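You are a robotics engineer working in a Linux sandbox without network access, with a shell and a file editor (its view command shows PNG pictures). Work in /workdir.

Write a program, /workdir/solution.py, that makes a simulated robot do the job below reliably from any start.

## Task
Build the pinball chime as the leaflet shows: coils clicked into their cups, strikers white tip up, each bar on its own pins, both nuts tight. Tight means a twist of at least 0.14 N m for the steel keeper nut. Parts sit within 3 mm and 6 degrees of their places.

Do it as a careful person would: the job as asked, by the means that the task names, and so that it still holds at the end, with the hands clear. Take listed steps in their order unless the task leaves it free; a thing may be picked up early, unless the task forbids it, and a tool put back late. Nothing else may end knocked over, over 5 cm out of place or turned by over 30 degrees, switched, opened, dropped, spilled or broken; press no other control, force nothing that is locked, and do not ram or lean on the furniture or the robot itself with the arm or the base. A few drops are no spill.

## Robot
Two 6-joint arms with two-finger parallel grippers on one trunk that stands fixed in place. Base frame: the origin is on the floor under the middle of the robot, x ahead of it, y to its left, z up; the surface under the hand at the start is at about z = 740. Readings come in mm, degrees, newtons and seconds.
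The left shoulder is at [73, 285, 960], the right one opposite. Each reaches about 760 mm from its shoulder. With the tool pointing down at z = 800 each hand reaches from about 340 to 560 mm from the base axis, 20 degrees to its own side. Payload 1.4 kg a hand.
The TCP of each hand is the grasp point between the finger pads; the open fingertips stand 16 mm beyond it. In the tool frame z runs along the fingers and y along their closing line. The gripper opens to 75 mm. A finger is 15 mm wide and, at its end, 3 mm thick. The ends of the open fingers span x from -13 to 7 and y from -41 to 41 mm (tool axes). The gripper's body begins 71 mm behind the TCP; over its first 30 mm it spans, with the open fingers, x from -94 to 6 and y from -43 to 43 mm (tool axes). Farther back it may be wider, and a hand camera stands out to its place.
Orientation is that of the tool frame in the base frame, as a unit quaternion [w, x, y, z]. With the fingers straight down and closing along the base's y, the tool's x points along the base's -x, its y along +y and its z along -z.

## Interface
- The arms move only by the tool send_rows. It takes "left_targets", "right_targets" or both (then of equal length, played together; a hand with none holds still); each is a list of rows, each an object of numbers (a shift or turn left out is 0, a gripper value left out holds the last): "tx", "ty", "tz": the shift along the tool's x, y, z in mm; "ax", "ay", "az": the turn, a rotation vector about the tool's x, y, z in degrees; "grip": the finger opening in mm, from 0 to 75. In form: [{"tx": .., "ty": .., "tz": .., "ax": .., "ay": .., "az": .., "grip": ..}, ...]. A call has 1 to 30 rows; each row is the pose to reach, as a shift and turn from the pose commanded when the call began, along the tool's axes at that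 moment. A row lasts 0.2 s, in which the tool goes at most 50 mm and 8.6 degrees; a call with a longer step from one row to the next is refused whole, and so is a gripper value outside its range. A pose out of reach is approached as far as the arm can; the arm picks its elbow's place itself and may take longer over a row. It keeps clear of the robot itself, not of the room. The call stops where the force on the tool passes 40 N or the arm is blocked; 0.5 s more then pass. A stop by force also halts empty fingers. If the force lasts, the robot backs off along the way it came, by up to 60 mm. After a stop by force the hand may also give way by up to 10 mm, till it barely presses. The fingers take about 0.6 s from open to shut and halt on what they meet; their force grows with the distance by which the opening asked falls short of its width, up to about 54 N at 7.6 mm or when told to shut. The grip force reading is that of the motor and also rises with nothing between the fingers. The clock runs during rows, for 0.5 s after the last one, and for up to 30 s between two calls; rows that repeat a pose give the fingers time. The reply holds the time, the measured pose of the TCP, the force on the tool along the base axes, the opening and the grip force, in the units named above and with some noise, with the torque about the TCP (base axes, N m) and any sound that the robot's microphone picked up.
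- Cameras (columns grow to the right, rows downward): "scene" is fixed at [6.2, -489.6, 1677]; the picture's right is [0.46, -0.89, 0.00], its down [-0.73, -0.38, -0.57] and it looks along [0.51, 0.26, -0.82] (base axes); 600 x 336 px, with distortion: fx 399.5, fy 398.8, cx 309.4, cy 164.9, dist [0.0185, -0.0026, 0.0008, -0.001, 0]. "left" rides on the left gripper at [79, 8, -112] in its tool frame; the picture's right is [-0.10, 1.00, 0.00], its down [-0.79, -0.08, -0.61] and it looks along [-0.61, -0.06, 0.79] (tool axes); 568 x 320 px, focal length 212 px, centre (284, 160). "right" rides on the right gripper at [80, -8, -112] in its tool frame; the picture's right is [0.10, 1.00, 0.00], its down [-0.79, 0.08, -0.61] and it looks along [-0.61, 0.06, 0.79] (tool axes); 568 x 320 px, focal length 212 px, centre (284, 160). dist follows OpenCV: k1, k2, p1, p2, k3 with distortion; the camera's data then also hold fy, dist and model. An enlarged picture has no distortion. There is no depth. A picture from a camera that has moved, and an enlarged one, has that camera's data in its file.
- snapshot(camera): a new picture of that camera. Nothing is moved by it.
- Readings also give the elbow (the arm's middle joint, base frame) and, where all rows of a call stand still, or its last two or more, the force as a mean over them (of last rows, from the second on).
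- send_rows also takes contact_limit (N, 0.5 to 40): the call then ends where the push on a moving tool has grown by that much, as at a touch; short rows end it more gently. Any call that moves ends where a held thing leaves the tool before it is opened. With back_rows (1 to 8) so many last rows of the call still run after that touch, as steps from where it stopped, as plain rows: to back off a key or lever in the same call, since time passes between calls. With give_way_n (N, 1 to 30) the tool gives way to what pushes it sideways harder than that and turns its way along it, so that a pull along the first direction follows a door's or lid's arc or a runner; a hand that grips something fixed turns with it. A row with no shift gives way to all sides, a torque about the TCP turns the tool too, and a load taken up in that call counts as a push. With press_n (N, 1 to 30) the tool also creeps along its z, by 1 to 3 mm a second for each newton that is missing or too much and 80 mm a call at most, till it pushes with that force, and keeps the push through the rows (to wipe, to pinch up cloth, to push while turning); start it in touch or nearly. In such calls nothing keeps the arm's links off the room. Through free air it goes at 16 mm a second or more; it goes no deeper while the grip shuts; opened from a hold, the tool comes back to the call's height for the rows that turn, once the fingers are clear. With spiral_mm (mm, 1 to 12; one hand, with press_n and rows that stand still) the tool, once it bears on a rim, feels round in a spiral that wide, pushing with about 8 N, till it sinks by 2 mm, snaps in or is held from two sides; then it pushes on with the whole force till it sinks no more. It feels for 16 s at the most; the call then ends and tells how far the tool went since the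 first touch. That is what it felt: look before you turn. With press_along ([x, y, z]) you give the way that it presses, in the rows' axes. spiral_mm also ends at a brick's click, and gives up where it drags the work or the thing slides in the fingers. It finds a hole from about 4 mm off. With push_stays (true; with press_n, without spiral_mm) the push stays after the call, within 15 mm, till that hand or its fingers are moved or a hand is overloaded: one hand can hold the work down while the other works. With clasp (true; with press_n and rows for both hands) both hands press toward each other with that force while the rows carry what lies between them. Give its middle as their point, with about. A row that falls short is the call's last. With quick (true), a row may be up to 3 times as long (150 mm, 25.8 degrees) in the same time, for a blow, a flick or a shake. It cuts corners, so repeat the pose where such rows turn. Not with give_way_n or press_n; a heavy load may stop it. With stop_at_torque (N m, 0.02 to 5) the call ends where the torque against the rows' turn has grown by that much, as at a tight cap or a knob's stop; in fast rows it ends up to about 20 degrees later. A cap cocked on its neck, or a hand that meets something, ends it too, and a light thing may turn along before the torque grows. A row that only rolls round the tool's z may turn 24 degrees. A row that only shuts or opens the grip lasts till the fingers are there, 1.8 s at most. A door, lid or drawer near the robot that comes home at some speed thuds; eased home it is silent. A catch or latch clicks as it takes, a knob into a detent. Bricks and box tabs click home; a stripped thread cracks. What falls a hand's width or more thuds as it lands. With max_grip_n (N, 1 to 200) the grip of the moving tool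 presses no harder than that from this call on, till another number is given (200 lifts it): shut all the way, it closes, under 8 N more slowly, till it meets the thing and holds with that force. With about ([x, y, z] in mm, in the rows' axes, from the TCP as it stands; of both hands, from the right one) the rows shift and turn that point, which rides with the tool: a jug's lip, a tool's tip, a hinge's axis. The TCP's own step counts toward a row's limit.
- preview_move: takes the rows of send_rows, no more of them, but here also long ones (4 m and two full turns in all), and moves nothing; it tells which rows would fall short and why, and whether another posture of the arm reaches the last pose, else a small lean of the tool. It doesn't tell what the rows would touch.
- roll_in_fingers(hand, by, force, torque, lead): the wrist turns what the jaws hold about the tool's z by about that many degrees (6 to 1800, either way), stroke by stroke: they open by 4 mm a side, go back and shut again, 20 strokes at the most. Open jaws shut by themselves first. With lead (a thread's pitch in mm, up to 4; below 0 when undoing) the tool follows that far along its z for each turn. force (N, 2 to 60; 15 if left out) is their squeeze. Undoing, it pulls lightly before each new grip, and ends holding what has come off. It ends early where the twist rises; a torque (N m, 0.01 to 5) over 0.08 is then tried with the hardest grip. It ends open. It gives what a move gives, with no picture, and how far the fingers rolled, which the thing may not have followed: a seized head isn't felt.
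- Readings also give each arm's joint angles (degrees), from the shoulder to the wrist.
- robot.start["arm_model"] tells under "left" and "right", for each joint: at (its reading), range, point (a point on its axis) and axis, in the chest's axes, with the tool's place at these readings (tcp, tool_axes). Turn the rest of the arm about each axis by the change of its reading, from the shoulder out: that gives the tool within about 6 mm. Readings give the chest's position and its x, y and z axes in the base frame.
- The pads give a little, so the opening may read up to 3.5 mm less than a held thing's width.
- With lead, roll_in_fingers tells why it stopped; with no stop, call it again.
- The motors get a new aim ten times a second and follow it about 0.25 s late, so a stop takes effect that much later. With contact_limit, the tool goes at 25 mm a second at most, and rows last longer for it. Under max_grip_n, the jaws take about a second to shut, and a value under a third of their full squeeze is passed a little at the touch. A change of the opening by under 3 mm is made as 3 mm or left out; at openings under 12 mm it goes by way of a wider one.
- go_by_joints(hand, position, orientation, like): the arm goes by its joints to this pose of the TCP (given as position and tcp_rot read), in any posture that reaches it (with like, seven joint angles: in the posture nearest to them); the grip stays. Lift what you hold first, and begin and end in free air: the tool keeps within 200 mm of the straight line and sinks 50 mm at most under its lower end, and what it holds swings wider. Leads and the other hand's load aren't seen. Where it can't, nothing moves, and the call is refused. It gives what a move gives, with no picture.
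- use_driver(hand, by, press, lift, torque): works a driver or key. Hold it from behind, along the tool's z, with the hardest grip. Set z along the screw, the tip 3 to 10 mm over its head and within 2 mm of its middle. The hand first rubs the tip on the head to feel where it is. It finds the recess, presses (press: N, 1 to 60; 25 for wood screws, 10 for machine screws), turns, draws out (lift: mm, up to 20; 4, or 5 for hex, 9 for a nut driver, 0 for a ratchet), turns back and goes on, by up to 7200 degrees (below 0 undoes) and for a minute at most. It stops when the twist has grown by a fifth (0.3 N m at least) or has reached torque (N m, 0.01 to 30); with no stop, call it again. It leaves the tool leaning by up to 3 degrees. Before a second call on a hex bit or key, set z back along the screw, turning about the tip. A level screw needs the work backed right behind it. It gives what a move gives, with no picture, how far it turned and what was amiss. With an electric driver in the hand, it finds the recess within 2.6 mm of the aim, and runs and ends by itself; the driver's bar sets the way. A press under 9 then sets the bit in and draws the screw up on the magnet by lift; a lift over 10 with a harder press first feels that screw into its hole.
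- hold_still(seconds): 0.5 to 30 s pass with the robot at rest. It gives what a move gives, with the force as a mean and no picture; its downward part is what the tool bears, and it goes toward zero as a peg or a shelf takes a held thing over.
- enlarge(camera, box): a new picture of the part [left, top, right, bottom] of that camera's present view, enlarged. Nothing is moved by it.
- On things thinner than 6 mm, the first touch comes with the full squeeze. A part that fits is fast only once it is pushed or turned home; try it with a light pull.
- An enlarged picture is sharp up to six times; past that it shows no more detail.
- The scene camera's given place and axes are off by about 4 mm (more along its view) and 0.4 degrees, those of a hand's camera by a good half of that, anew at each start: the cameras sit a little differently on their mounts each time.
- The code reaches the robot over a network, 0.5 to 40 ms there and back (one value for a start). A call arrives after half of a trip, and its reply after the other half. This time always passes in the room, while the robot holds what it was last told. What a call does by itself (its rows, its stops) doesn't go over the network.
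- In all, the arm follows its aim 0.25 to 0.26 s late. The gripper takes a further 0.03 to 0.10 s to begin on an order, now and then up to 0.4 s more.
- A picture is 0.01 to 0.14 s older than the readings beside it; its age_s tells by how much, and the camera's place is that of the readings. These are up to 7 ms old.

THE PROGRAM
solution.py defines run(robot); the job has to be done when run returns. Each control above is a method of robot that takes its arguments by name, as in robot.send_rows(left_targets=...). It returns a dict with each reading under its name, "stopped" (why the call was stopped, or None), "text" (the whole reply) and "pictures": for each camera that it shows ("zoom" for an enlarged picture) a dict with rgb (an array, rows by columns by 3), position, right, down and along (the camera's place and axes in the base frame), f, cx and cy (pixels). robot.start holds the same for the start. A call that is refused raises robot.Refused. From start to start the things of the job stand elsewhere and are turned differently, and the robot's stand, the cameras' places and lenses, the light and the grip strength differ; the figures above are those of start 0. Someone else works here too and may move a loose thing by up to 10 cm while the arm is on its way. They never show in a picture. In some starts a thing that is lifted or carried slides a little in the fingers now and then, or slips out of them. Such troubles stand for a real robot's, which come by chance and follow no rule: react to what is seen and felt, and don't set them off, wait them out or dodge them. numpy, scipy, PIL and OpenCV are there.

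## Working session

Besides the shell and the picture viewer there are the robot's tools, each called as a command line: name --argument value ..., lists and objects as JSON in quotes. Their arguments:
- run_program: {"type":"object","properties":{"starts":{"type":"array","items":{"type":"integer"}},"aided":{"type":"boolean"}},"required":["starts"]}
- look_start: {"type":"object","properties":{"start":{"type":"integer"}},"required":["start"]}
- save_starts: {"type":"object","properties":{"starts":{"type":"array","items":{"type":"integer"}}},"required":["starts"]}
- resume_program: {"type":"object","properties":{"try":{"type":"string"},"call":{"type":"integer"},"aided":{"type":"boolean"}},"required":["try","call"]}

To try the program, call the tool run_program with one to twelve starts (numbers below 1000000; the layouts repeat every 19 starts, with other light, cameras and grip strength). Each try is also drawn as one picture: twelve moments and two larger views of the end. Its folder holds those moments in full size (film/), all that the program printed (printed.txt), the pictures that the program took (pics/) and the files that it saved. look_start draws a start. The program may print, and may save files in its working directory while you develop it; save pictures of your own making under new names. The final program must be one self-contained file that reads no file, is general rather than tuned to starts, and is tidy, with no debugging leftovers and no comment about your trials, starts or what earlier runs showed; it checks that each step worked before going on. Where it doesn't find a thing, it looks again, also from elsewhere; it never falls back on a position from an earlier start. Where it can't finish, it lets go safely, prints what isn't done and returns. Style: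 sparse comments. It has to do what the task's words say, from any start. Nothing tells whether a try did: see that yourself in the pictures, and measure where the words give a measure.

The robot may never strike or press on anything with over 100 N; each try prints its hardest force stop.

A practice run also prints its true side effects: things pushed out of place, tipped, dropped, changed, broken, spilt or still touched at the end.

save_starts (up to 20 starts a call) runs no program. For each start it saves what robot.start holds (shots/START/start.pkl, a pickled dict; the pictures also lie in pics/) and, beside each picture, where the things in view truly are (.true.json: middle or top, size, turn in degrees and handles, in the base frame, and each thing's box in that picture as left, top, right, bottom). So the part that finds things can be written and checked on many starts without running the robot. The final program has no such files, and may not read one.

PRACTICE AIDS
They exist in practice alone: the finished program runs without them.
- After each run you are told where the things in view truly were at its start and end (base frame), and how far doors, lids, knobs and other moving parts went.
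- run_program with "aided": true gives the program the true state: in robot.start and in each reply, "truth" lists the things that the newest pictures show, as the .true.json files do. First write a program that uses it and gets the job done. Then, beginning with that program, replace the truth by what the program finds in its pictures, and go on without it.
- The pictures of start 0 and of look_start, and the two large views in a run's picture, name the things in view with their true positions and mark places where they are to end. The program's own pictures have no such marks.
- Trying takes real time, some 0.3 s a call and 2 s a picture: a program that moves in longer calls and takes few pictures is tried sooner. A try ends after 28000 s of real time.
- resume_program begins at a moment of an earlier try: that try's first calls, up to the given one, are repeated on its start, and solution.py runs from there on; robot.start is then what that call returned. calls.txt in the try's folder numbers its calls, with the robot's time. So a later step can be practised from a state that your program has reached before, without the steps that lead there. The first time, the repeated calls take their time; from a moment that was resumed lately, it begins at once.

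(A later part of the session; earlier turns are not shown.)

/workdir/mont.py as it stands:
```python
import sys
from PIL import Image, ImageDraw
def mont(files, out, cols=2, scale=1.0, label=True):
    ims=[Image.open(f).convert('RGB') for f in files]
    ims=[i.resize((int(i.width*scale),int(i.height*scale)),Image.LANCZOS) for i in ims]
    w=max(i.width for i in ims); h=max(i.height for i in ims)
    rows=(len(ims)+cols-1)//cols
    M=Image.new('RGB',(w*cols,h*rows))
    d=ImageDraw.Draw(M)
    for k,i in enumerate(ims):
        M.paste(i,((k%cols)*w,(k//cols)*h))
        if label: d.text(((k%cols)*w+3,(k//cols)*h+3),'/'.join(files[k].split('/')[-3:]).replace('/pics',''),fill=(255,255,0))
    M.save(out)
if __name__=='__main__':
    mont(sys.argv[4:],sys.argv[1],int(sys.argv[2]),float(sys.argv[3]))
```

View /workdir/tmp/a.png

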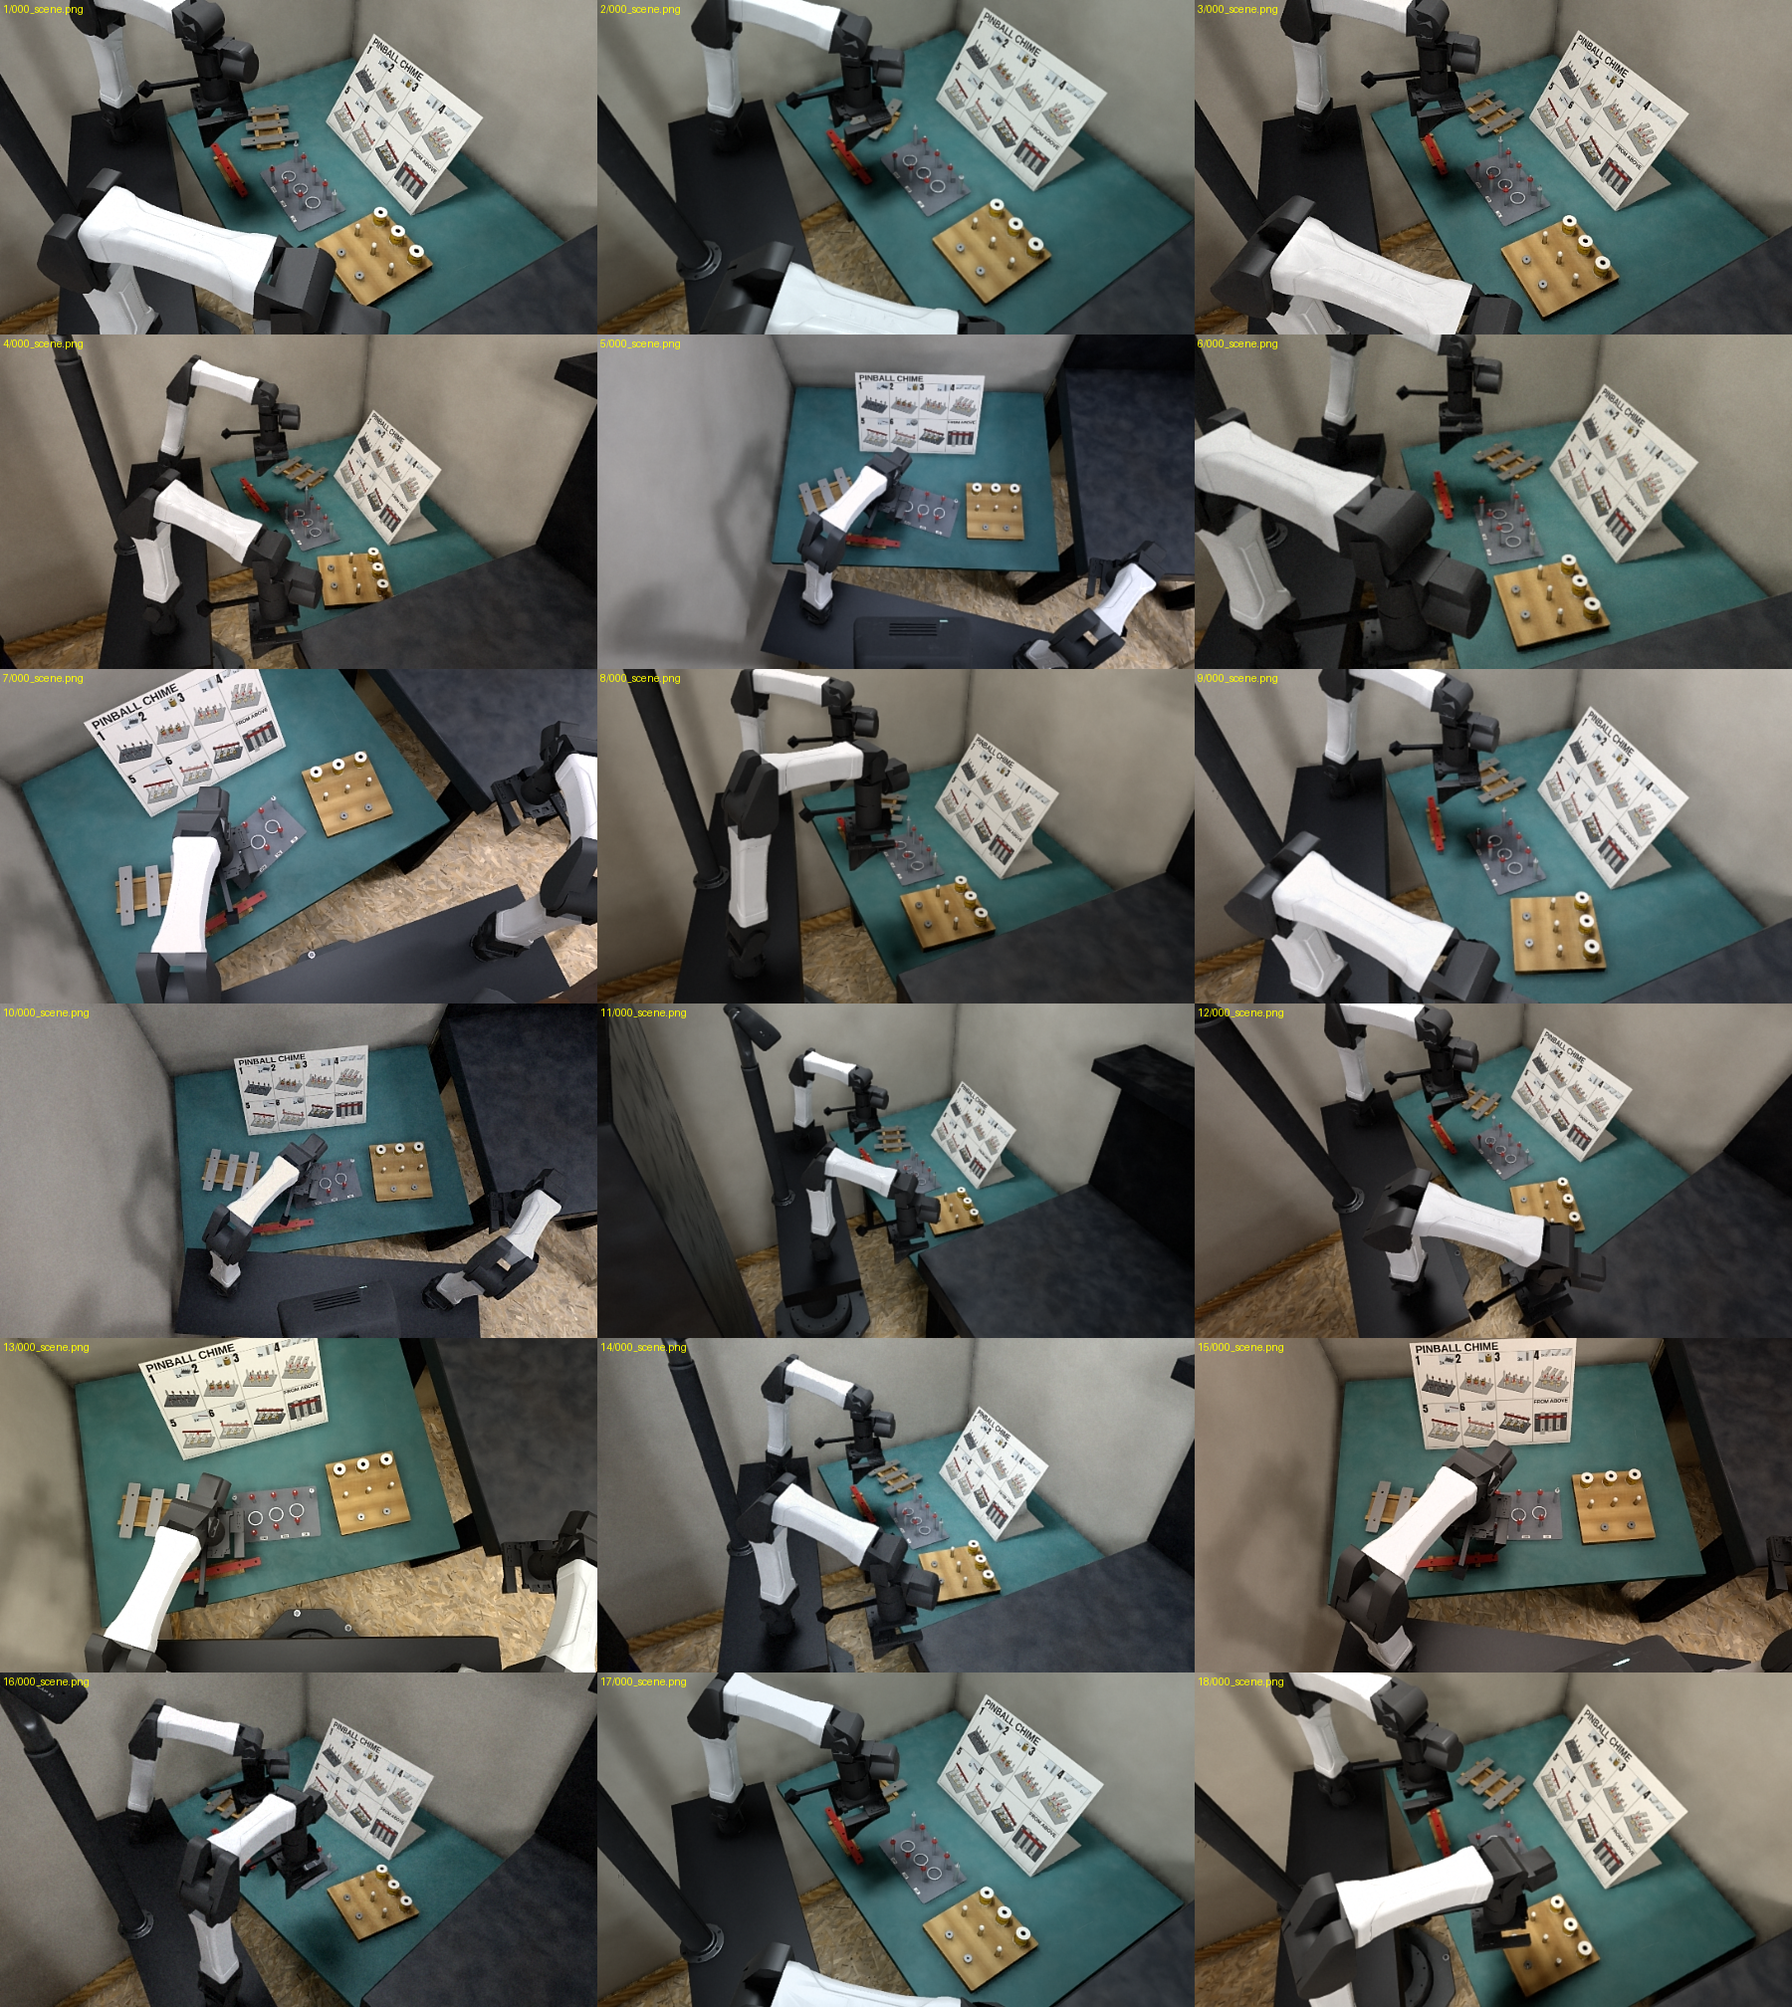

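```bash
cd /workdir; cat > kin.py <<'EOF'
import numpy as np
from scipy.spatial.transform import Rotation as Rot
def rv(v): return Rot.from_rotvec(np.asarray(v,float),degrees=True).as_matrix()
def vr(R): return Rot.from_matrix(R).as_rotvec(degrees=True)
def quat2R(q): return Rot.from_quat([q[1],q[2],q[3],q[0]]).as_matrix()
def R2quat(R):
    q=Rot.from_matrix(R).as_quat(); return [float(q[3]),float(q[0]),float(q[1]),float(q[2])]
DOWN=np.diag([-1.,1.,-1.])
def tool(head,tilt,roll=0): return rv([0,0,head])@rv([0,-tilt,0])@DOWN@rv([0,0,roll])
IDX=[0,1,3,4,5,6]
class Kin:
    def __init__(s,m,chest):
        s.q0=np.array(m['at'])[IDX]; s.rng=np.array(m['range'])[IDX]
        s.pt=np.array(m['point'])[IDX]+chest; s.ax=np.array(m['axis'])[IDX]
        s.ax/=np.linalg.norm(s.ax,axis=1)[:,None]
        s.p0=np.array(m['tcp'])+chest
        U,_,V=np.linalg.svd(np.array(m['tool_axes']).T); s.R0=U@V
    def fk(s,q,jac=False):
        R=np.eye(3);t=np.zeros(3);A=[];P=[]
        for i in range(6):
            A.append(R@s.ax[i]);P.append(R@s.pt[i]+t)
            a=np.radians(q[i]-s.q0[i]);k=s.ax[i]
            K=np.array([[0,-k[2],k[1]],[k[2],0,-k[0]],[-k[1],k[0],0]])
            Ri=np.eye(3)+np.sin(a)*K+(1-np.cos(a))*K@K
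            t=t+R@(s.pt[i]-Ri@s.pt[i]);R=R@Ri
        p=R@s.p0+t;Rt=R@s.R0
        if not jac: return p,Rt
        A=np.array(A);P=np.array(P)
        J=np.vstack([np.cross(A,p-P).T*np.pi/180,A.T])
        return p,Rt,J,P,A
    def ik(s,p,R,q,n=60):
        q=np.array(q,float);W=np.array([1,1,1,4,4,4.])
        lo=s.rng[:,0].copy();lo[2]=16
        for _ in range(n):
            pp,RR,J,_,_=s.fk(q,True)
            e=np.r_[p-pp,vr(R@RR.T)]*W;Jw=J*W[:,None]
            if np.abs(e).max()<.02:break
            d=np.linalg.solve(Jw.T@Jw+0.02*np.eye(6),Jw.T@e)
            d*=min(1,15/np.abs(d).max())
            q=np.clip(q+d,lo,s.rng[:,1])
        return q,np.linalg.norm(e)
EOF
cat > t1.py <<'EOF'
import pickle
from kin import *
s=pickle.load(open('shots/2/start.pkl','rb'))
k=Kin(s['arm_model']['right'],np.array(s['chest position']))
np.set_printoptions(precision=1,suppress=True)
for z in (775,850):
  print('z',z)
  for tilt in (-45,-30,-15,0,10,20,30,45):
    row=[]
    for head in (0,30,60,90,105,120,135,150):
        best=0;q=np.array([0,20,90,60,90,0.])
        for r in range(380,760,5):
            q,e=k.ik(np.array([60+r,-300,z]),tool(head,tilt),q,30 if best else 80)
            if e<.5 and q[2]>30: best=r;qb=q
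            elif best:break
        row.append(f'{best}({qb[5]:.0f})' if best else '-')
    print(tilt,row)
EOF
python3 t1.py
```

```text
z 775
-45 ['-', '-', '-', '485(-67)', '545(-89)', '605(-113)', '-', '-']
-30 ['-', '-', '430(-44)', '505(-75)', '550(-93)', '595(-112)', '-', '-']
-15 ['425(-0)', '435(-24)', '465(-51)', '515(-80)', '545(-96)', '570(-113)', '-', '-']
0 ['480(-0)', '485(-28)', '500(-56)', '525(-85)', '535(-100)', '545(-116)', '-', '-']
10 ['525(-0)', '525(-29)', '525(-58)', '525(-88)', '525(-104)', '-', '-', '-']
20 ['565(-0)', '560(-29)', '545(-60)', '525(-92)', '515(-108)', '-', '-', '-']
30 ['610(-0)', '595(-29)', '565(-61)', '520(-96)', '500(-113)', '-', '-', '-']
45 ['665(-0)', '650(-26)', '590(-60)', '510(-104)', '-', '-', '-', '-']
z 850
-45 ['-', '-', '-', '480(-66)', '545(-89)', '605(-113)', '-', '-']
-30 ['-', '-', '400(-43)', '495(-74)', '540(-92)', '585(-111)', '-', '-']
-15 ['395(-0)', '410(-24)', '455(-51)', '505(-80)', '535(-96)', '560(-113)', '-', '-']
0 ['470(-0)', '475(-28)', '490(-56)', '510(-85)', '520(-100)', '530(-116)', '-', '-']
10 ['510(-0)', '510(-29)', '510(-58)', '510(-88)', '510(-104)', '-', '-', '-']
20 ['550(-0)', '545(-29)', '530(-60)', '510(-92)', '495(-108)', '-', '-', '-']
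30 ['595(-0)', '585(-29)', '550(-61)', '505(-96)', '475(-113)', '-', '-', '-']
45 ['660(-0)', '640(-26)', '580(-60)', '495(-104)', '-', '-', '-', '-']
```

```bash
cd /workdir; cat > solution.py <<'EOF'
import numpy as np, pickle, time, os, sys
print(os.getcwd(), os.listdir('.'), sys.path)
EOF
cat kin.py >> solution.py; cat >> solution.py <<'EOF'
np.set_printoptions(precision=2,suppress=True,linewidth=200)
def run(robot):
    s = robot.start
    log=[]
    kin={h:Kin(s['arm_model'][h],np.array(s['chest position'])) for h in ('left','right')}
    st={'r':s}
    def show(r,h,tag=''):
        q=np.array(r[h+'_joint angles'])[IDX]
        p,R=kin[h].fk(q)
        print(tag,r['time_s'],r[h+'_position'],'fk',p,'q',q,'F',r[h+'_wrist_force'],r['stopped'],list(r.get('pictures',{}).keys()))
    def go(h,p,R):
        t=time.time()
        r=robot.go_by_joints(hand=h,position=[float(x) for x in p],orientation=R2quat(R))
        show(r,h,f'go {p} {time.time()-t:.1f}s')
        print('   rot err',vr(quat2R(r[h+'_tcp_rot'])@R.T))
        return r
    def rows(h,r,ds):
        R=quat2R(r[h+'_tcp_rot'])
        rr=[dict(zip(('tx','ty','tz'),map(float,R.T@np.array(d)))) for d in ds]
        t=time.time()
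        r=robot.send_rows(**{h+'_targets':rr})
        show(r,h,f'rows {ds[-1]} {time.time()-t:.1f}s')
        return r
    r=go('left',[470,130,900],tool(-20,10))
    print(r['text'])
    t=time.time(); r1=robot.snapshot(camera='left'); print(r1['text'],time.time()-t)
    t=time.time(); r1=robot.enlarge(camera='left',box=[184,60,384,172]); print(r1['text'],time.time()-t)
    for d in ([1,0,0],)*6+([-1,0,0],)*8+([0,1,0],)*6+([0,-1,0],)*8+([0,0,1],)*6+([0,0,-1],)*8:
        r=rows('left',r,[d])
    print(r['text'])
    r=go('right',[500,-180,900],tool(15,15))
    r1=robot.snapshot(camera='right')
    r1=robot.snapshot(camera='scene')
EOF
```

```text
(no output)
```

run_program --starts '[2]' --aided true

```text
start 2: the program ran to its end; ended at 34 s after 48 calls; force stops 0; side effects: none; picture: runs/003_start2/film.png
truly, at the start (base frame, mm): chime frame middle [502.0, 109.0, 784.0], turned -78.0 degrees; chime striker middle [542.0, -95.0, 773.0], turned -77.0 degrees; long chime bar middle [476.0, 335.0, 756.0], turned -48.0 degrees; chime striker middle [556.0, -156.0, 773.0], turned -77.0 degrees; medium chime bar middle [388.0, 433.0, 756.0], turned -48.0 degrees; chime striker middle [569.0, -216.0, 773.0], turned -77.0 degrees; short chime bar middle [432.0, 384.0, 756.0], turned -48.0 degrees; red keeper strip middle [332.0, 238.0, 756.0], turned -78.0 degrees; chime coil middle [608.0, -78.0, 781.0], turned -77.0 degrees; chime coil middle [622.0, -141.0, 781.0], turned -77.0 degrees; chime coil middle [636.0, -203.0, 781.0], turned -77.0 degrees; steel keeper nut middle [485.0, -136.0, 768.0], turned -77.0 degrees; steel keeper nut middle [500.0, -204.0, 768.0], turned -77.0 degrees; keeper rest middle [332.0, 238.0, 747.0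], turned 12.0 degrees; chime bar rest middle [432.0, 384.0, 747.0], turned -48.0 degrees; chime parts block middle [556.0, -156.0, 750.0], turned -77.0 degrees
truly, at the end (base frame, mm): chime frame middle [502.0, 109.0, 784.0], turned -78.0 degrees; chime striker middle [542.0, -95.0, 773.0], turned -77.0 degrees; long chime bar middle [476.0, 335.0, 756.0], turned -48.0 degrees; chime striker middle [556.0, -156.0, 773.0], turned -77.0 degrees; medium chime bar middle [388.0, 433.0, 756.0], turned -48.0 degrees; chime striker middle [569.0, -216.0, 773.0], turned -77.0 degrees; short chime bar middle [432.0, 384.0, 756.0], turned -48.0 degrees; red keeper strip middle [332.0, 238.0, 756.0], turned -78.0 degrees; chime coil middle [608.0, -78.0, 781.0], turned -77.0 degrees; chime coil middle [622.0, -141.0, 781.0], turned -77.0 degrees; chime coil middle [636.0, -203.0, 781.0], turned -77.0 degrees; steel keeper nut middle [485.0, -136.0, 768.0], turned -77.0 degrees; steel keeper nut middle [500.0, -204.0, 768.0], turned -77.0 degrees; chime parts block middle [556.0, -156.0, 750.0], turned -77.0 degrees; keeper rest middle [332.0, 238.0, 747.0], turned 12.0 degrees; chime bar rest middle [432.0, 384.0, 747.0], turned -48.0 degrees
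 [468.52 129.12 902.84] q [22.6 40.7 66.  63.2 90.4  2.6] F [-1.3, 0.5, 0.0] None []
rows [0, 0, 1] 0.3s 24.9 [468.2, 129.3, 903.9] fk [467.7  129.46 903.43] q [22.6 40.8 65.7 63.7 90.4  2.6] F [-5.1, 2.9, -0.5] None []
rows [0, 0, 1] 0.3s 25.7 [468.3, 129.3, 904.5] fk [468.2  129.25 904.6 ] q [22.6 40.7 65.6 63.7 90.4  2.6] F [-0.6, 0.0, 0.0] None []
rows [0, 0, 1] 0.3s 26.4 [468.4, 129.0, 905.8] fk [468.58 129.09 905.62] q [22.6 40.8 65.2 64.  90.4  2.6] F [-4.1, 1.8, -1.5] None []
rows [0, 0, -1] 0.5s 27.2 [468.7, 128.8, 906.0] fk [468.65 129.06 905.92] q [22.6 40.7 65.3 63.9 90.4  2.6] F [1.9, -1.5, -0.8] None []
rows [0, 0, -1] 0.2s 27.9 [468.7, 128.8, 905.9] fk [468.65 129.06 905.92] q [22.6 40.7 65.3 63.9 90.4  2.6] F [0.5, 0.5, 0.5] None []
rows [0, 0, -1] 0.2s 28.6 [468.0, 128.9, 903.4] fk [468.09 129.29 903.43] q [22.6 40.8 65.7 63.6 90.4  2.6] F [-1.4, 0.8, 0.0] None []
rows [0, 0, -1] 0.3s 29.4 [468.2, 129.8, 902.7] fk [468.05 129.31 902.55] q [22.6 40.8 65.9 63.4 90.4  2.6] F [2.7, -0.5, 2.4] None []
rows [0, 0, -1] 0.2s 30.1 [468.3, 128.9, 901.9] fk [468.4  129.16 901.66] q [22.6 40.8 66.1 63.1 90.4  2.6] F [1.7, -0.4, 1.2] None []
rows [0, 0, -1] 0.3s 30.9 [468.5, 129.0, 901.2] fk [468.36 129.18 900.79] q [22.6 40.8 66.3 62.9 90.4  2.6] F [-0.7, -0.1, 0.5] None []
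rows [0, 0, -1] 0.3s 31.6 [468.9, 128.9, 901.1] fk [468.75 129.02 900.78] q [22.6 40.8 66.3 62.8 90.4  2.6] F [0.9, -0.2, 0.9] None []
rows [0, 0, -1] 0.4s 32.4 [468.3, 129.1, 899.2] fk [468.23 129.24 898.59] q [22.6 40.8 66.8 62.4 90.4  2.6] F [0.4, 0.0, 0.4] None []
time_s: 32.4
left_position: [468.3, 129.1, 899.2]
left_tcp_rot: [0.086, 0.173, 0.981, -0.015]
left_wrist_force: [0.4, 0.0, 0.4]
left_torque: [0.0, 0.02, 0.0]
left_grip_width: 74.9
left_grip_force: 0.2
left_joint angles: [22.6, 40.8, 0.0, 66.8, 62.4, 90.4, 2.6]
left_elbow: [237.9, 225.9, 1160.1]
right_position: [267.8, -457.1, 960.0]
right_tcp_rot: [0.001, 0.002, 1.0, -0.005]
right_wrist_force: [0.0, -0.4, -0.4]
right_torque: [0.02, 0.0, 0.02]
right_grip_width: 74.9
right_grip_force: 0.0
right_joint angles: [-31.7, 5.2, 0.0, 103.6, 70.8, 90.5, -31.5]
right_elbow: [97.1, -323.3, 1222.9]
left joints allow a turn about the tool's z of: [120.0, -120.0]
chest position: [-0.0, 0.1, 960.0]
chest axes: [[1.0, 0.0, 0.0], [0.0, 1.0, 0.0], [0.0, 0.0, 1.0]]
go [500, -180, 900] 0.5s 33.6 [499.7, -176.8, 901.8] fk [ 499.73 -176.36  902.17] q [15.6 38.3 70.4 55.8 89.7 -0.1] F [-5.9, -0.9, -1.2] None []
   rot err [ 0.29 -0.27  0.68]
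```

```bash
cd /workdir; cut -c1-170 runs/003_start2/printed.txt | head -80; ls runs/003_start2/pics; python3 mont.py tmp/a.png 2 1.6 runs/003_start2/pics/00[1-9]*.png runs/003_start2/pics/0[1-9]*.png
```

```text
go [470, 130, 900] 0.4s 1.1 [470.3, 128.7, 900.7] fk [469.81 128.66 900.18] q [22.6 41.  66.1 62.7 90.4  2.5] F [-6.2, 2.5, -1.1] None []
   rot err [-0.14 -0.23 -0.01]
time_s: 1.1
left_position: [470.3, 128.7, 900.7]
left_tcp_rot: [0.088, 0.173, 0.981, -0.016]
left_wrist_force: [-6.2, 2.5, -1.1]
left_torque: [0.0, -0.02, 0.02]
left_grip_width: 74.9
left_grip_force: 0.0
left_joint angles: [22.6, 41.0, 0.0, 66.1, 62.7, 90.4, 2.5]
left_elbow: [237.9, 225.8, 1158.9]
right_position: [267.9, -457.1, 960.1]
right_tcp_rot: [0.001, 0.002, 1.0, -0.005]
right_wrist_force: [-1.2, 0.6, 0.0]
right_torque: [-0.01, 0.03, -0.02]
right_grip_width: 74.9
right_grip_force: 0.0
right_joint angles: [-31.7, 5.2, 0.0, 103.6, 70.8, 90.5, -31.5]
right_elbow: [97.1, -323.3, 1222.9]
chest position: [-0.0, 0.1, 960.0]
chest axes: [[1.0, 0.0, 0.0], [0.0, 1.0, 0.0], [0.0, 0.0, 1.0]]
taken 0.33490657806396484
2.84 times; it has an f, cx and cy of its own 0.2825164794921875
rows [1, 0, 0] 0.2s 1.9 [471.1, 129.6, 901.3] fk [471.21 129.76 901.63] q [22.4 41.1 65.6 63.  90.4  2.5] F [-1.8, 0.6, 0.1] None []
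rows [1, 0, 0] 0.2s 2.6 [472.5, 129.5, 901.5] fk [472.14 129.38 901.3 ] q [22.4 41.5 65.  63.3 90.4  2.5] F [-5.8, 2.6, -1.0] None []
rows [1, 0, 0] 0.2s 3.4 [472.5, 129.3, 901.3] fk [472.14 129.38 901.3 ] q [22.4 41.5 65.  63.3 90.4  2.5] F [-1.3, 0.6, 0.2] None []
rows [1, 0, 0] 0.2s 4.1 [473.4, 128.7, 900.8] fk [473.11 128.98 900.82] q [22.4 41.8 64.6 63.4 90.4  2.5] F [-1.9, 1.0, -0.1] None []
rows [1, 0, 0] 0.2s 4.8 [474.1, 128.9, 901.2] fk [473.8  128.69 901.52] q [22.4 42.  64.1 63.7 90.4  2.5] F [-2.3, 1.1, 0.5] None []
rows [1, 0, 0] 0.2s 5.6 [475.3, 129.5, 901.4] fk [475.4  129.81 901.47] q [22.2 42.3 63.6 63.9 90.4  2.4] F [-0.5, -0.1, -0.6] None []
rows [-1, 0, 0] 0.4s 6.3 [474.8, 129.3, 900.4] fk [474.66 129.27 900.15] q [22.3 42.3 63.9 63.7 90.4  2.4] F [1.0, -1.1, 0.5] None []
rows [-1, 0, 0] 0.2s 7.1 [474.6, 129.2, 900.5] fk [474.66 129.27 900.15] q [22.3 42.3 63.9 63.7 90.4  2.4] F [0.9, -0.7, -0.1] None []
rows [-1, 0, 0] 0.2s 7.8 [472.8, 129.9, 897.5] fk [472.63 130.1  897.4 ] q [22.3 42.2 64.7 63.4 90.4  2.4] F [0.5, -0.6, -0.3] None []
rows [-1, 0, 0] 0.2s 8.5 [471.9, 129.3, 897.7] fk [472.02 129.51 897.71] q [22.4 42.1 64.8 63.4 90.4  2.4] F [5.7, -2.2, 0.6] None []
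rows [-1, 0, 0] 0.2s 9.3 [470.9, 130.5, 898.0] fk [470.63 130.08 897.76] q [22.4 41.8 65.3 63.3 90.4  2.4] F [2.2, -0.3, -0.3] None []
rows [-1, 0, 0] 0.2s 10.0 [470.5, 130.7, 897.5] fk [470.58 130.94 897.63] q [22.3 41.7 65.5 63.2 90.4  2.4] F [2.3, -0.9, 1.2] None []
rows [-1, 0, 0] 0.2s 10.8 [468.7, 130.6, 897.0] fk [468.9  130.79 897.09] q [22.4 41.3 66.3 62.8 90.4  2.4] F [0.8, -0.3, 0.4] None []
rows [-1, 0, 0] 0.4s 11.5 [468.5, 130.6, 897.9] fk [468.26 131.06 897.7 ] q [22.4 41.1 66.5 62.8 90.4  2.4] F [5.1, -3.0, 0.4] None []
rows [0, 1, 0] 0.2s 12.2 [468.1, 130.9, 897.2] fk [468.21 131.08 896.82] q [22.4 41.1 66.7 62.6 90.4  2.4] F [2.0, -0.5, -0.2] None []
rows [0, 1, 0] 0.2s 13.0 [468.4, 131.4, 897.7] fk [468.6  131.75 897.56] q [22.3 41.  66.7 62.6 90.4  2.4] F [1.6, -0.6, 0.0] None []
rows [0, 1, 0] 0.2s 13.7 [468.5, 132.0, 897.7] fk [468.6  131.75 897.56] q [22.3 41.  66.7 62.6 90.4  2.4] F [1.2, 0.2, -0.2] None []
rows [0, 1, 0] 0.2s 14.5 [467.9, 133.1, 898.3] fk [467.53 133.11 898.03] q [22.2 40.7 67.1 62.6 90.4  2.3] F [-1.3, 1.1, -1.3] None []
rows [0, 1, 0] 0.2s 15.2 [468.3, 133.9, 898.4] fk [468.24 133.73 898.02] q [22.1 40.7 67.1 62.5 90.4  2.2] F [-0.4, 0.1, -0.3] None []
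rows [0, 1, 0] 0.2s 15.9 [468.5, 134.5, 898.3] fk [468.56 134.51 898.02] q [22.  40.7 67.1 62.5 90.4  2.1] F [1.8, -0.6, 0.7] None []
rows [0, -1, 0] 0.4s 16.7 [468.4, 134.2, 898.3] fk [468.56 134.51 898.02] q [22.  40.7 67.1 62.5 90.4  2.1] F [1.1, -1.1, 0.7] None []
rows [0, -1, 0] 0.2s 17.4 [467.7, 132.8, 898.4] fk [467.95 133.02 898.02] q [22.2 40.7 67.1 62.5 90.4  2.2] F [1.2, -0.9, -0.2] None []
rows [0, -1, 0] 0.2s 18.2 [468.0, 133.5, 898.4] fk [467.95 133.02 898.02] q [22.2 40.7 67.1 62.5 90.4  2.2] F [0.9, -1.2, -0.7] None []
rows [0, -1, 0] 0.3s 18.9 [468.0, 133.2, 898.5] fk [467.56 133.18 898.03] q [22.2 40.7 67.1 62.6 90.4  2.2] F [-0.6, 0.2, -1.1] None []
rows [0, -1, 0] 0.3s 19.7 [467.7, 132.1, 898.4] fk [468.06 132.06 898.46] q [22.3 40.7 67.  62.5 90.4  2.3] F [-0.8, 0.2, 0.1] None []
rows [0, -1, 0] 0.2s 20.4 [467.6, 131.7, 898.7] fk [467.37 131.51 898.46] q [22.4 40.7 67.  62.6 90.4  2.3] F [-0.7, 0.8, -0.5] None []
rows [0, -1, 0] 0.2s 21.1 [467.4, 131.2, 898.6] fk [467.34 131.44 898.46] q [22.4 40.7 67.  62.6 90.4  2.4] F [0.1, -0.5, 0.0] None []
rows [0, -1, 0] 0.4s 21.9 [468.4, 129.3, 900.5] fk [467.99 129.34 900.21] q [22.6 40.7 66.6 62.7 90.4  2.6] F [1.5, -0.2, 0.0] None []
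rows [0, 0, 1] 0.3s 22.6 [468.2, 129.6, 900.9] fk [468.33 130.11 900.65] q [22.5 40.7 66.5 62.8 90.4  2.5] F [-2.0, 1.6, -0.9] None []
rows [0, 0, 1] 0.3s 23.5 [468.4, 128.9, 901.9] fk [468.51 129.43 901.66] q [22.6 40.8 66.1 63.1 90.5  2.6] F [-6.1, 3.1, -2.2] None []
rows [0, 0, 1] 0.3s 24.2 [468.5, 129.4, 902.4] fk [468.52 129.12 902.84] q [22.6 40.7 66.  63.2 90.4  2.6] F [-1.3, 0.5, 0.0] None []
rows [0, 0, 1] 0.3s 24.9 [468.2, 129.3, 903.9] fk [467.7  129.46 903.43] q [22.6 40.8 65.7 63.7 90.4  2.6] F [-5.1, 2.9, -0.5] None []
rows [0, 0, 1] 0.3s 25.7 [468.3, 129.3, 904.5] fk [468.2  129.25 904.6 ] q [22.6 40.7 65.6 63.7 90.4  2.6] F [-0.6, 0.0, 0.0] None []
rows [0, 0, 1] 0.3s 26.4 [468.4, 129.0, 905.8] fk [468.58 129.09 905.62] q [22.6 40.8 65.2 64.  90.4  2.6] F [-4.1, 1.8, -1.5] None []
rows [0, 0, -1] 0.5s 27.2 [468.7, 128.8, 906.0] fk [468.65 129.06 905.92] q [22.6 40.7 65.3 63.9 90.4  2.6] F [1.9, -1.5, -0.8] None []
rows [0, 0, -1] 0.2s 27.9 [468.7, 128.8, 905.9] fk [468.65 129.06 905.92] q [22.6 40.7 65.3 63.9 90.4  2.6] F [0.5, 0.5, 0.5] None []
rows [0, 0, -1] 0.2s 28.6 [468.0, 128.9, 903.4] fk [468.09 129.29 903.43] q [22.6 40.8 65.7 63.6 90.4  2.6] F [-1.4, 0.8, 0.0] None []
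rows [0, 0, -1] 0.3s 29.4 [468.2, 129.8, 902.7] fk [468.05 129.31 902.55] q [22.6 40.8 65.9 63.4 90.4  2.6] F [2.7, -0.5, 2.4] None []
rows [0, 0, -1] 0.2s 30.1 [468.3, 128.9, 901.9] fk [468.4  129.16 901.66] q [22.6 40.8 66.1 63.1 90.4  2.6] F [1.7, -0.4, 1.2] None []
rows [0, 0, -1] 0.3s 30.9 [468.5, 129.0, 901.2] fk [468.36 129.18 900.79] q [22.6 40.8 66.3 62.9 90.4  2.6] F [-0.7, -0.1, 0.5] None []
rows [0, 0, -1] 0.3s 31.6 [468.9, 128.9, 901.1] fk [468.75 129.02 900.78] q [22.6 40.8 66.3 62.8 90.4  2.6] F [0.9, -0.2, 0.9] None []
rows [0, 0, -1] 0.4s 32.4 [468.3, 129.1, 899.2] fk [468.23 129.24 898.59] q [22.6 40.8 66.8 62.4 90.4  2.6] F [0.4, 0.0, 0.4] None []
time_s: 32.4
left_position: [468.3, 129.1, 899.2]
left_tcp_rot: [0.086, 0.173, 0.981, -0.015]
left_wrist_force: [0.4, 0.0, 0.4]
left_torque: [0.0, 0.02, 0.0]
left_grip_width: 74.9
left_grip_force: 0.2
left_joint angles: [22.6, 40.8, 0.0, 66.8, 62.4, 90.4, 2.6]
left_elbow: [237.9, 225.9, 1160.1]
right_position: [267.8, -457.1, 960.0]
right_tcp_rot: [0.001, 0.002, 1.0, -0.005]
right_wrist_force: [0.0, -0.4, -0.4]
right_torque: [0.02, 0.0, 0.02]
right_grip_width: 74.9
000_left.json
000_left.png
000_right.json
000_right.png
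000_scene.json
000_scene.png
002_left.json
002_left.png
003_zoom.json
003_zoom.png
053_right.json
053_right.png
054_scene.json
054_scene.png
```

View /workdir/runs/003_start2/film.png

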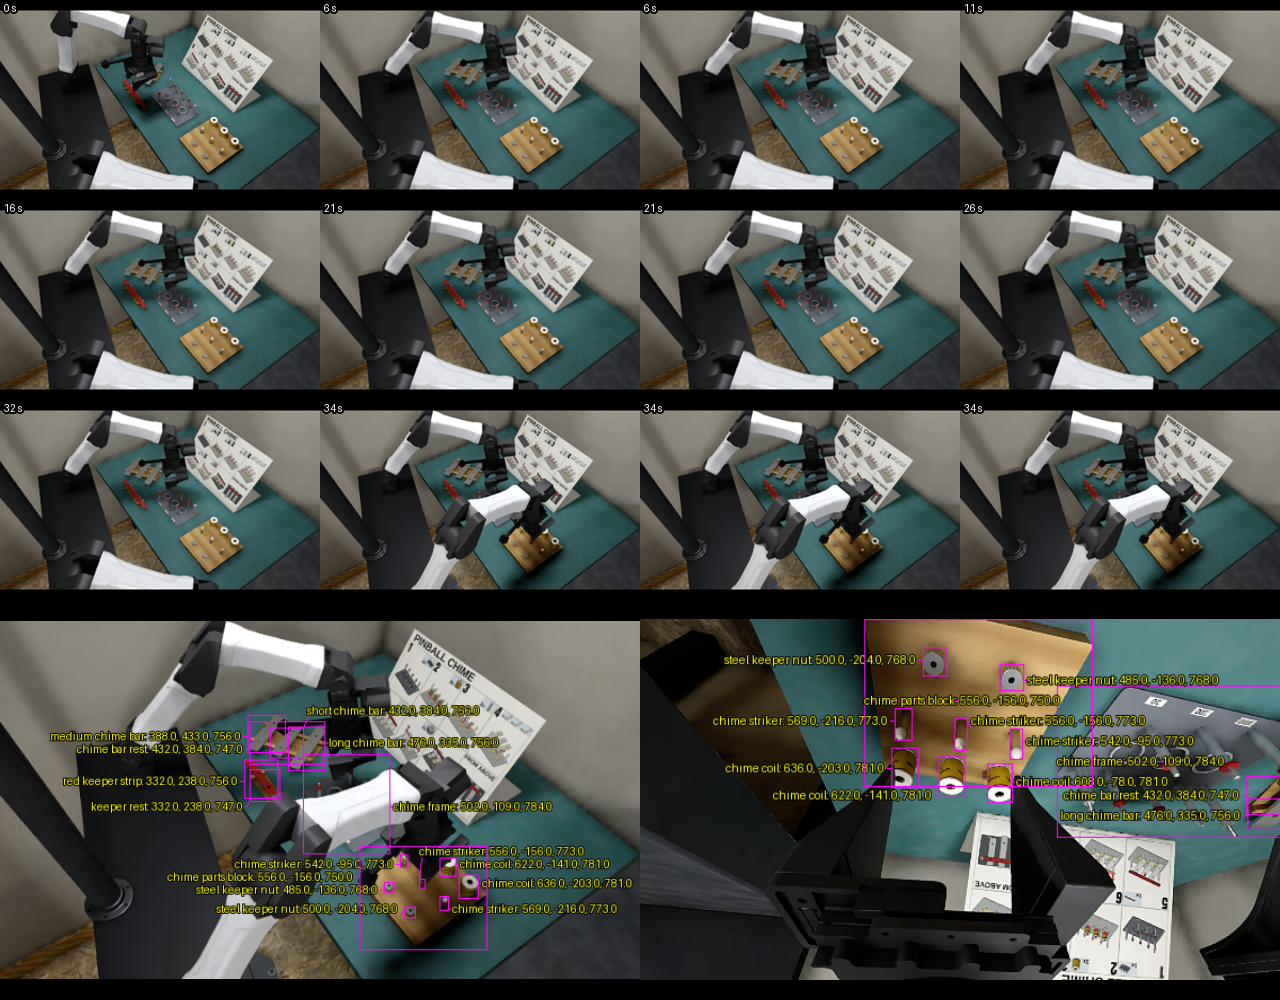

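```bash
cd /workdir; python3 mont.py tmp/a.png 2 1.6 runs/003_start2/pics/002_left.png runs/003_start2/pics/003_zoom.png runs/003_start2/pics/053_right.png runs/003_start2/pics/054_scene.png; cat runs/003_start2/pics/00[23]*.json
```

```text
{"position": [380.9, 169.8, 996.7], "right": [0.4313, 0.9021, 0.0164], "down": [0.5982, -0.2996, 0.7432], "along": [0.6754, -0.3106, -0.6688], "f": 212.5, "cx": 284.0, "cy": 160.0, "age_s": 0.042}{"position": [381.0, 170.0, 996.7], "right": [0.4305, 0.9024, 0.0166], "down": [0.5983, -0.2992, 0.7433], "along": [0.6758, -0.3099, -0.6687], "f": 603.5, "cx": 284.0, "cy": 285.0, "age_s": 0.049}
```

View /workdir/tmp/a.png

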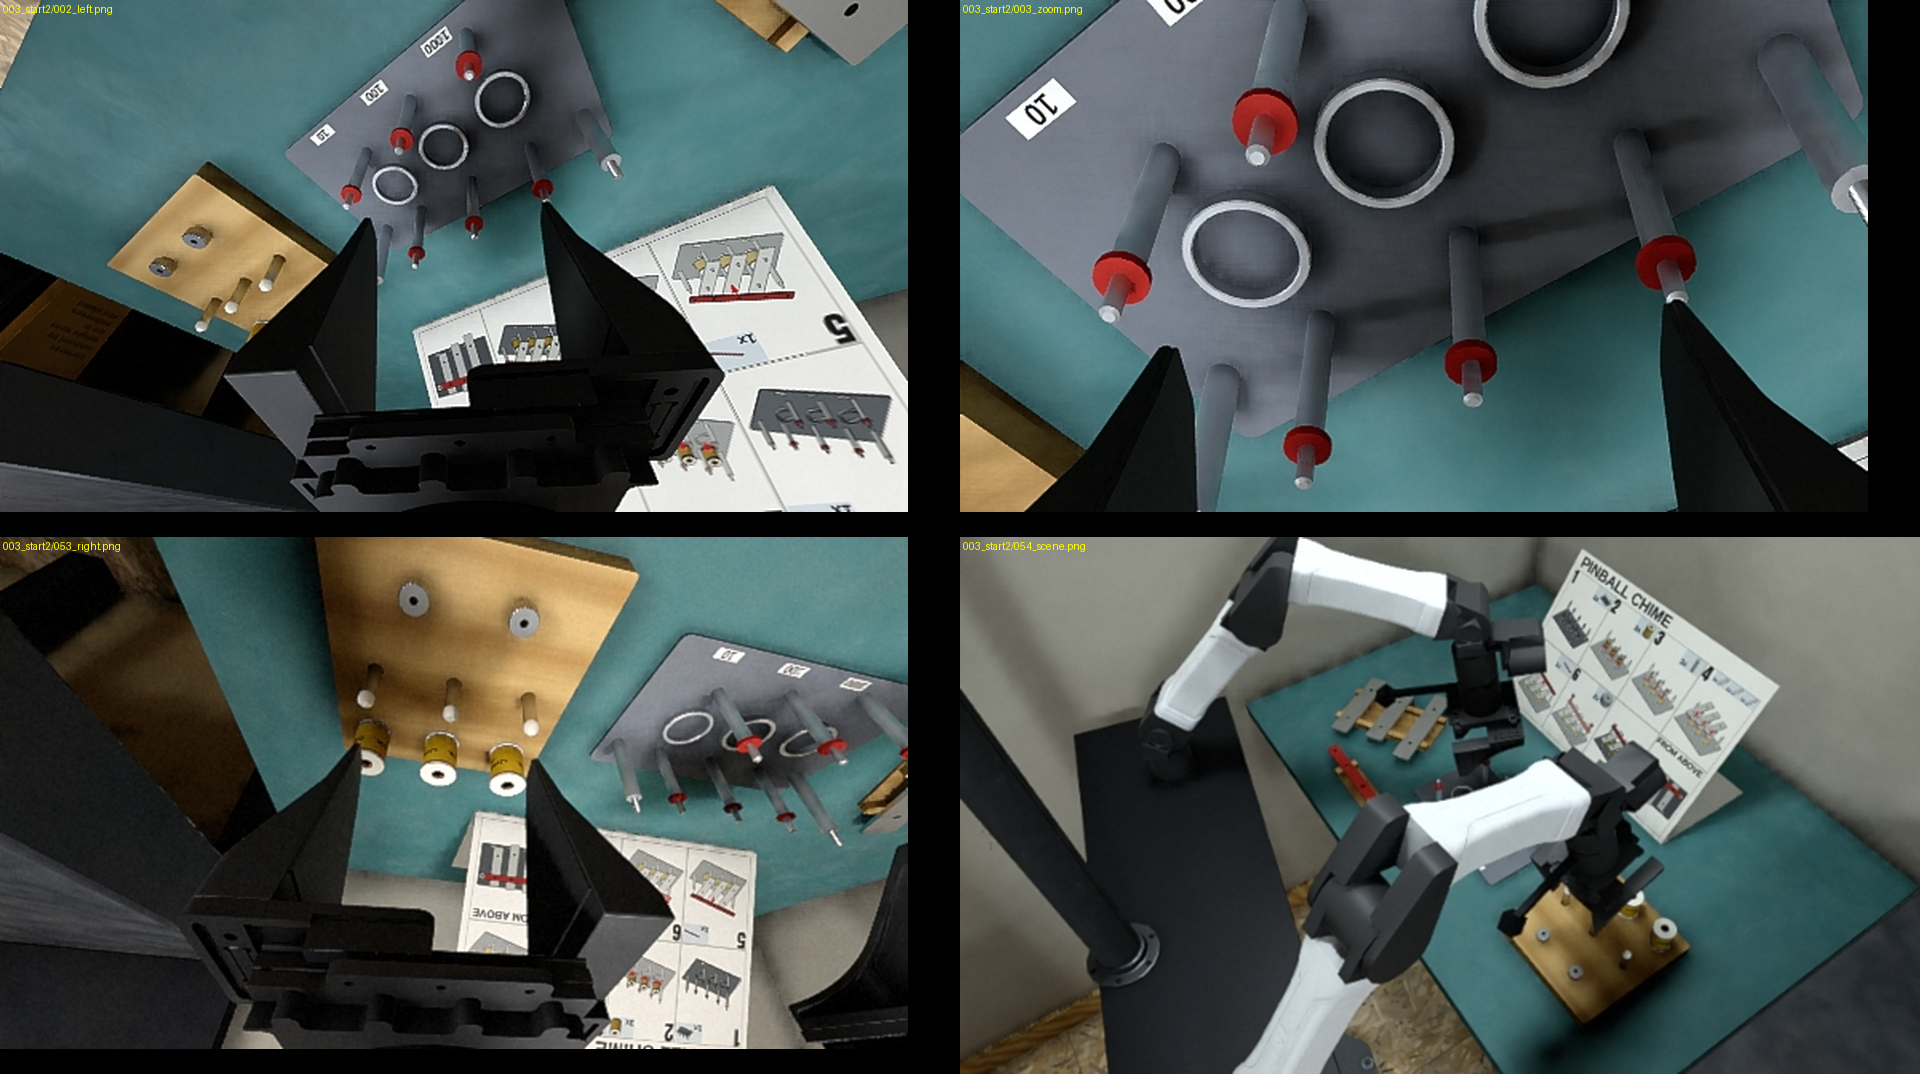

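```bash
cd /workdir; cat kin.py > solution.py; cat >> solution.py <<'EOF'
import pickle,time
np.set_printoptions(precision=2,suppress=True,linewidth=200)
def run(robot):
    s = robot.start
    log=[]
    kin={h:Kin(s['arm_model'][h],np.array(s['chest position'])) for h in ('left','right')}
    st={'r':s}
    def go(h,p,R):
        try: r=robot.go_by_joints(hand=h,position=[float(x) for x in p],orientation=R2quat(R))
        except robot.Refused as e:
            print('refused',p,e); return False
        st['r']=robot.hold_still(seconds=0.5)
        return True
    def mosaic(h,tag,n=3):
        pics=[robot.snapshot(camera=h)['pictures'][h]]
        for j in range(n):
            for i in range(n):
                w,hh=568/n,320/n
                pics.append(robot.enlarge(camera=h,box=[round(i*w),round(j*hh),round((i+1)*w),round((j+1)*hh)])['pictures']['zoom'])
        r={k:v for k,v in st['r'].items() if k not in('pictures','text')}
        log.append(dict(hand=h,tag=tag,pics=pics,r=r))
    for p,hd,t in [([480,110,870],12,5),([470,170,850],12,5),([480,40,850],-10,15),([480,110,870],-60,0),([480,110,870],60,0),([440,100,850],12,20),([490,100,930],0,10),([500,120,860],-110,0)]:
        if go('left',p,tool(hd,t)): mosaic('left','frame')
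    for p,hd,t in [([450,380,830],40,0),([480,350,800],40,0),([400,400,800],-10,0),([340,240,800],12,0),([340,240,830],-70,0),([330,290,790],-70,0)]:
        go('left',[p[0],p[1],900],tool(hd,t))
        if go('left',p,tool(hd,t)): mosaic('left','bars')
    go('left',[340,300,950],tool(0,0))
    for p,hd,t in [([540,-160,850],13,15),([590,-150,850],13,30),([490,-170,810],13,5),([520,-160,850],70,10),([520,-160,850],-40,10)]:
        go('right',[p[0],p[1],900],tool(hd,t+5))
        if go('right',p,tool(hd,t)): mosaic('right','block')
    go('right',[400,-160,900],tool(0,0))
    for g in (75,50,32,20,11,0):
        st['r']=robot.send_rows(right_targets=[{'grip':g}]*4,left_targets=[{'grip':g}]*4)
        print(g,st['r']['right_grip_width'],st['r']['right_grip_force'],st['r']['left_grip_width'],st['r']['left_grip_force'])
        for h in('left','right'):
            pics=[robot.snapshot(camera=h)['pictures'][h],robot.enlarge(camera=h,box=[184,110,384,222])['pictures']['zoom']]
            log.append(dict(hand=h,tag='fing',pics=pics,r={k:v for k,v in st['r'].items() if k not in('pictures','text')}))
    pickle.dump(log,open('log.pkl','wb'))
EOF
```

```text
(no output)
```

run_program --starts '[2]' --aided true

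```text
start 2: the program ran to its end; ended at 83 s after 284 calls; force stops 0; side effects: none; picture: runs/004_start2/film.png
truly, at the start (base frame, mm): chime frame middle [502.0, 109.0, 784.0], turned -78.0 degrees; chime striker middle [542.0, -95.0, 773.0], turned -77.0 degrees; long chime bar middle [476.0, 335.0, 756.0], turned -48.0 degrees; chime striker middle [556.0, -156.0, 773.0], turned -77.0 degrees; medium chime bar middle [388.0, 433.0, 756.0], turned -48.0 degrees; chime striker middle [569.0, -216.0, 773.0], turned -77.0 degrees; short chime bar middle [432.0, 384.0, 756.0], turned -48.0 degrees; red keeper strip middle [332.0, 238.0, 756.0], turned -78.0 degrees; chime coil middle [608.0, -78.0, 781.0], turned -77.0 degrees; chime coil middle [622.0, -141.0, 781.0], turned -77.0 degrees; chime coil middle [636.0, -203.0, 781.0], turned -77.0 degrees; steel keeper nut middle [485.0, -136.0, 768.0], turned -77.0 degrees; steel keeper nut middle [500.0, -204.0, 768.0], turned -77.0 degrees; keeper rest middle [332.0, 238.0, 747.0], turned 12.0 degrees; chime bar rest middle [432.0, 384.0, 747.0], turned -48.0 degrees; chime parts block middle [556.0, -156.0, 750.0], turned -77.0 degrees
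truly, at the end (base frame, mm): chime frame middle [502.0, 109.0, 784.0], turned -78.0 degrees; chime striker middle [542.0, -95.0, 773.0], turned -77.0 degrees; long chime bar middle [476.0, 335.0, 756.0], turned -48.0 degrees; chime striker middle [556.0, -156.0, 773.0], turned -77.0 degrees; medium chime bar middle [388.0, 433.0, 756.0], turned -48.0 degrees; chime striker middle [569.0, -216.0, 773.0], turned -77.0 degrees; short chime bar middle [432.0, 384.0, 756.0], turned -48.0 degrees; red keeper strip middle [332.0, 238.0, 756.0], turned -78.0 degrees; chime coil middle [608.0, -78.0, 781.0], turned -77.0 degrees; chime coil middle [622.0, -141.0, 781.0], turned -77.0 degrees; chime coil middle [636.0, -203.0, 781.0], turned -77.0 degrees; steel keeper nut middle [485.0, -136.0, 768.0], turned -77.0 degrees; steel keeper nut middle [500.0, -204.0, 768.0], turned -77.0 degrees; keeper rest middle [332.0, 238.0, 747.0], turned 12.0 degrees; chime parts block middle [556.0, -156.0, 750.0], turned -77.0 degrees; chime bar rest middle [432.0, 384.0, 747.0], turned -48.0 degrees
75 74.9 0.1 74.9 0.2
50 49.9 0.0 49.9 0.1
32 32.0 0.2 32.0 0.1
20 19.9 0.1 19.9 0.1
11 10.9 0.0 10.9 0.0
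0 0.0 43.6 0.0 43.5
```

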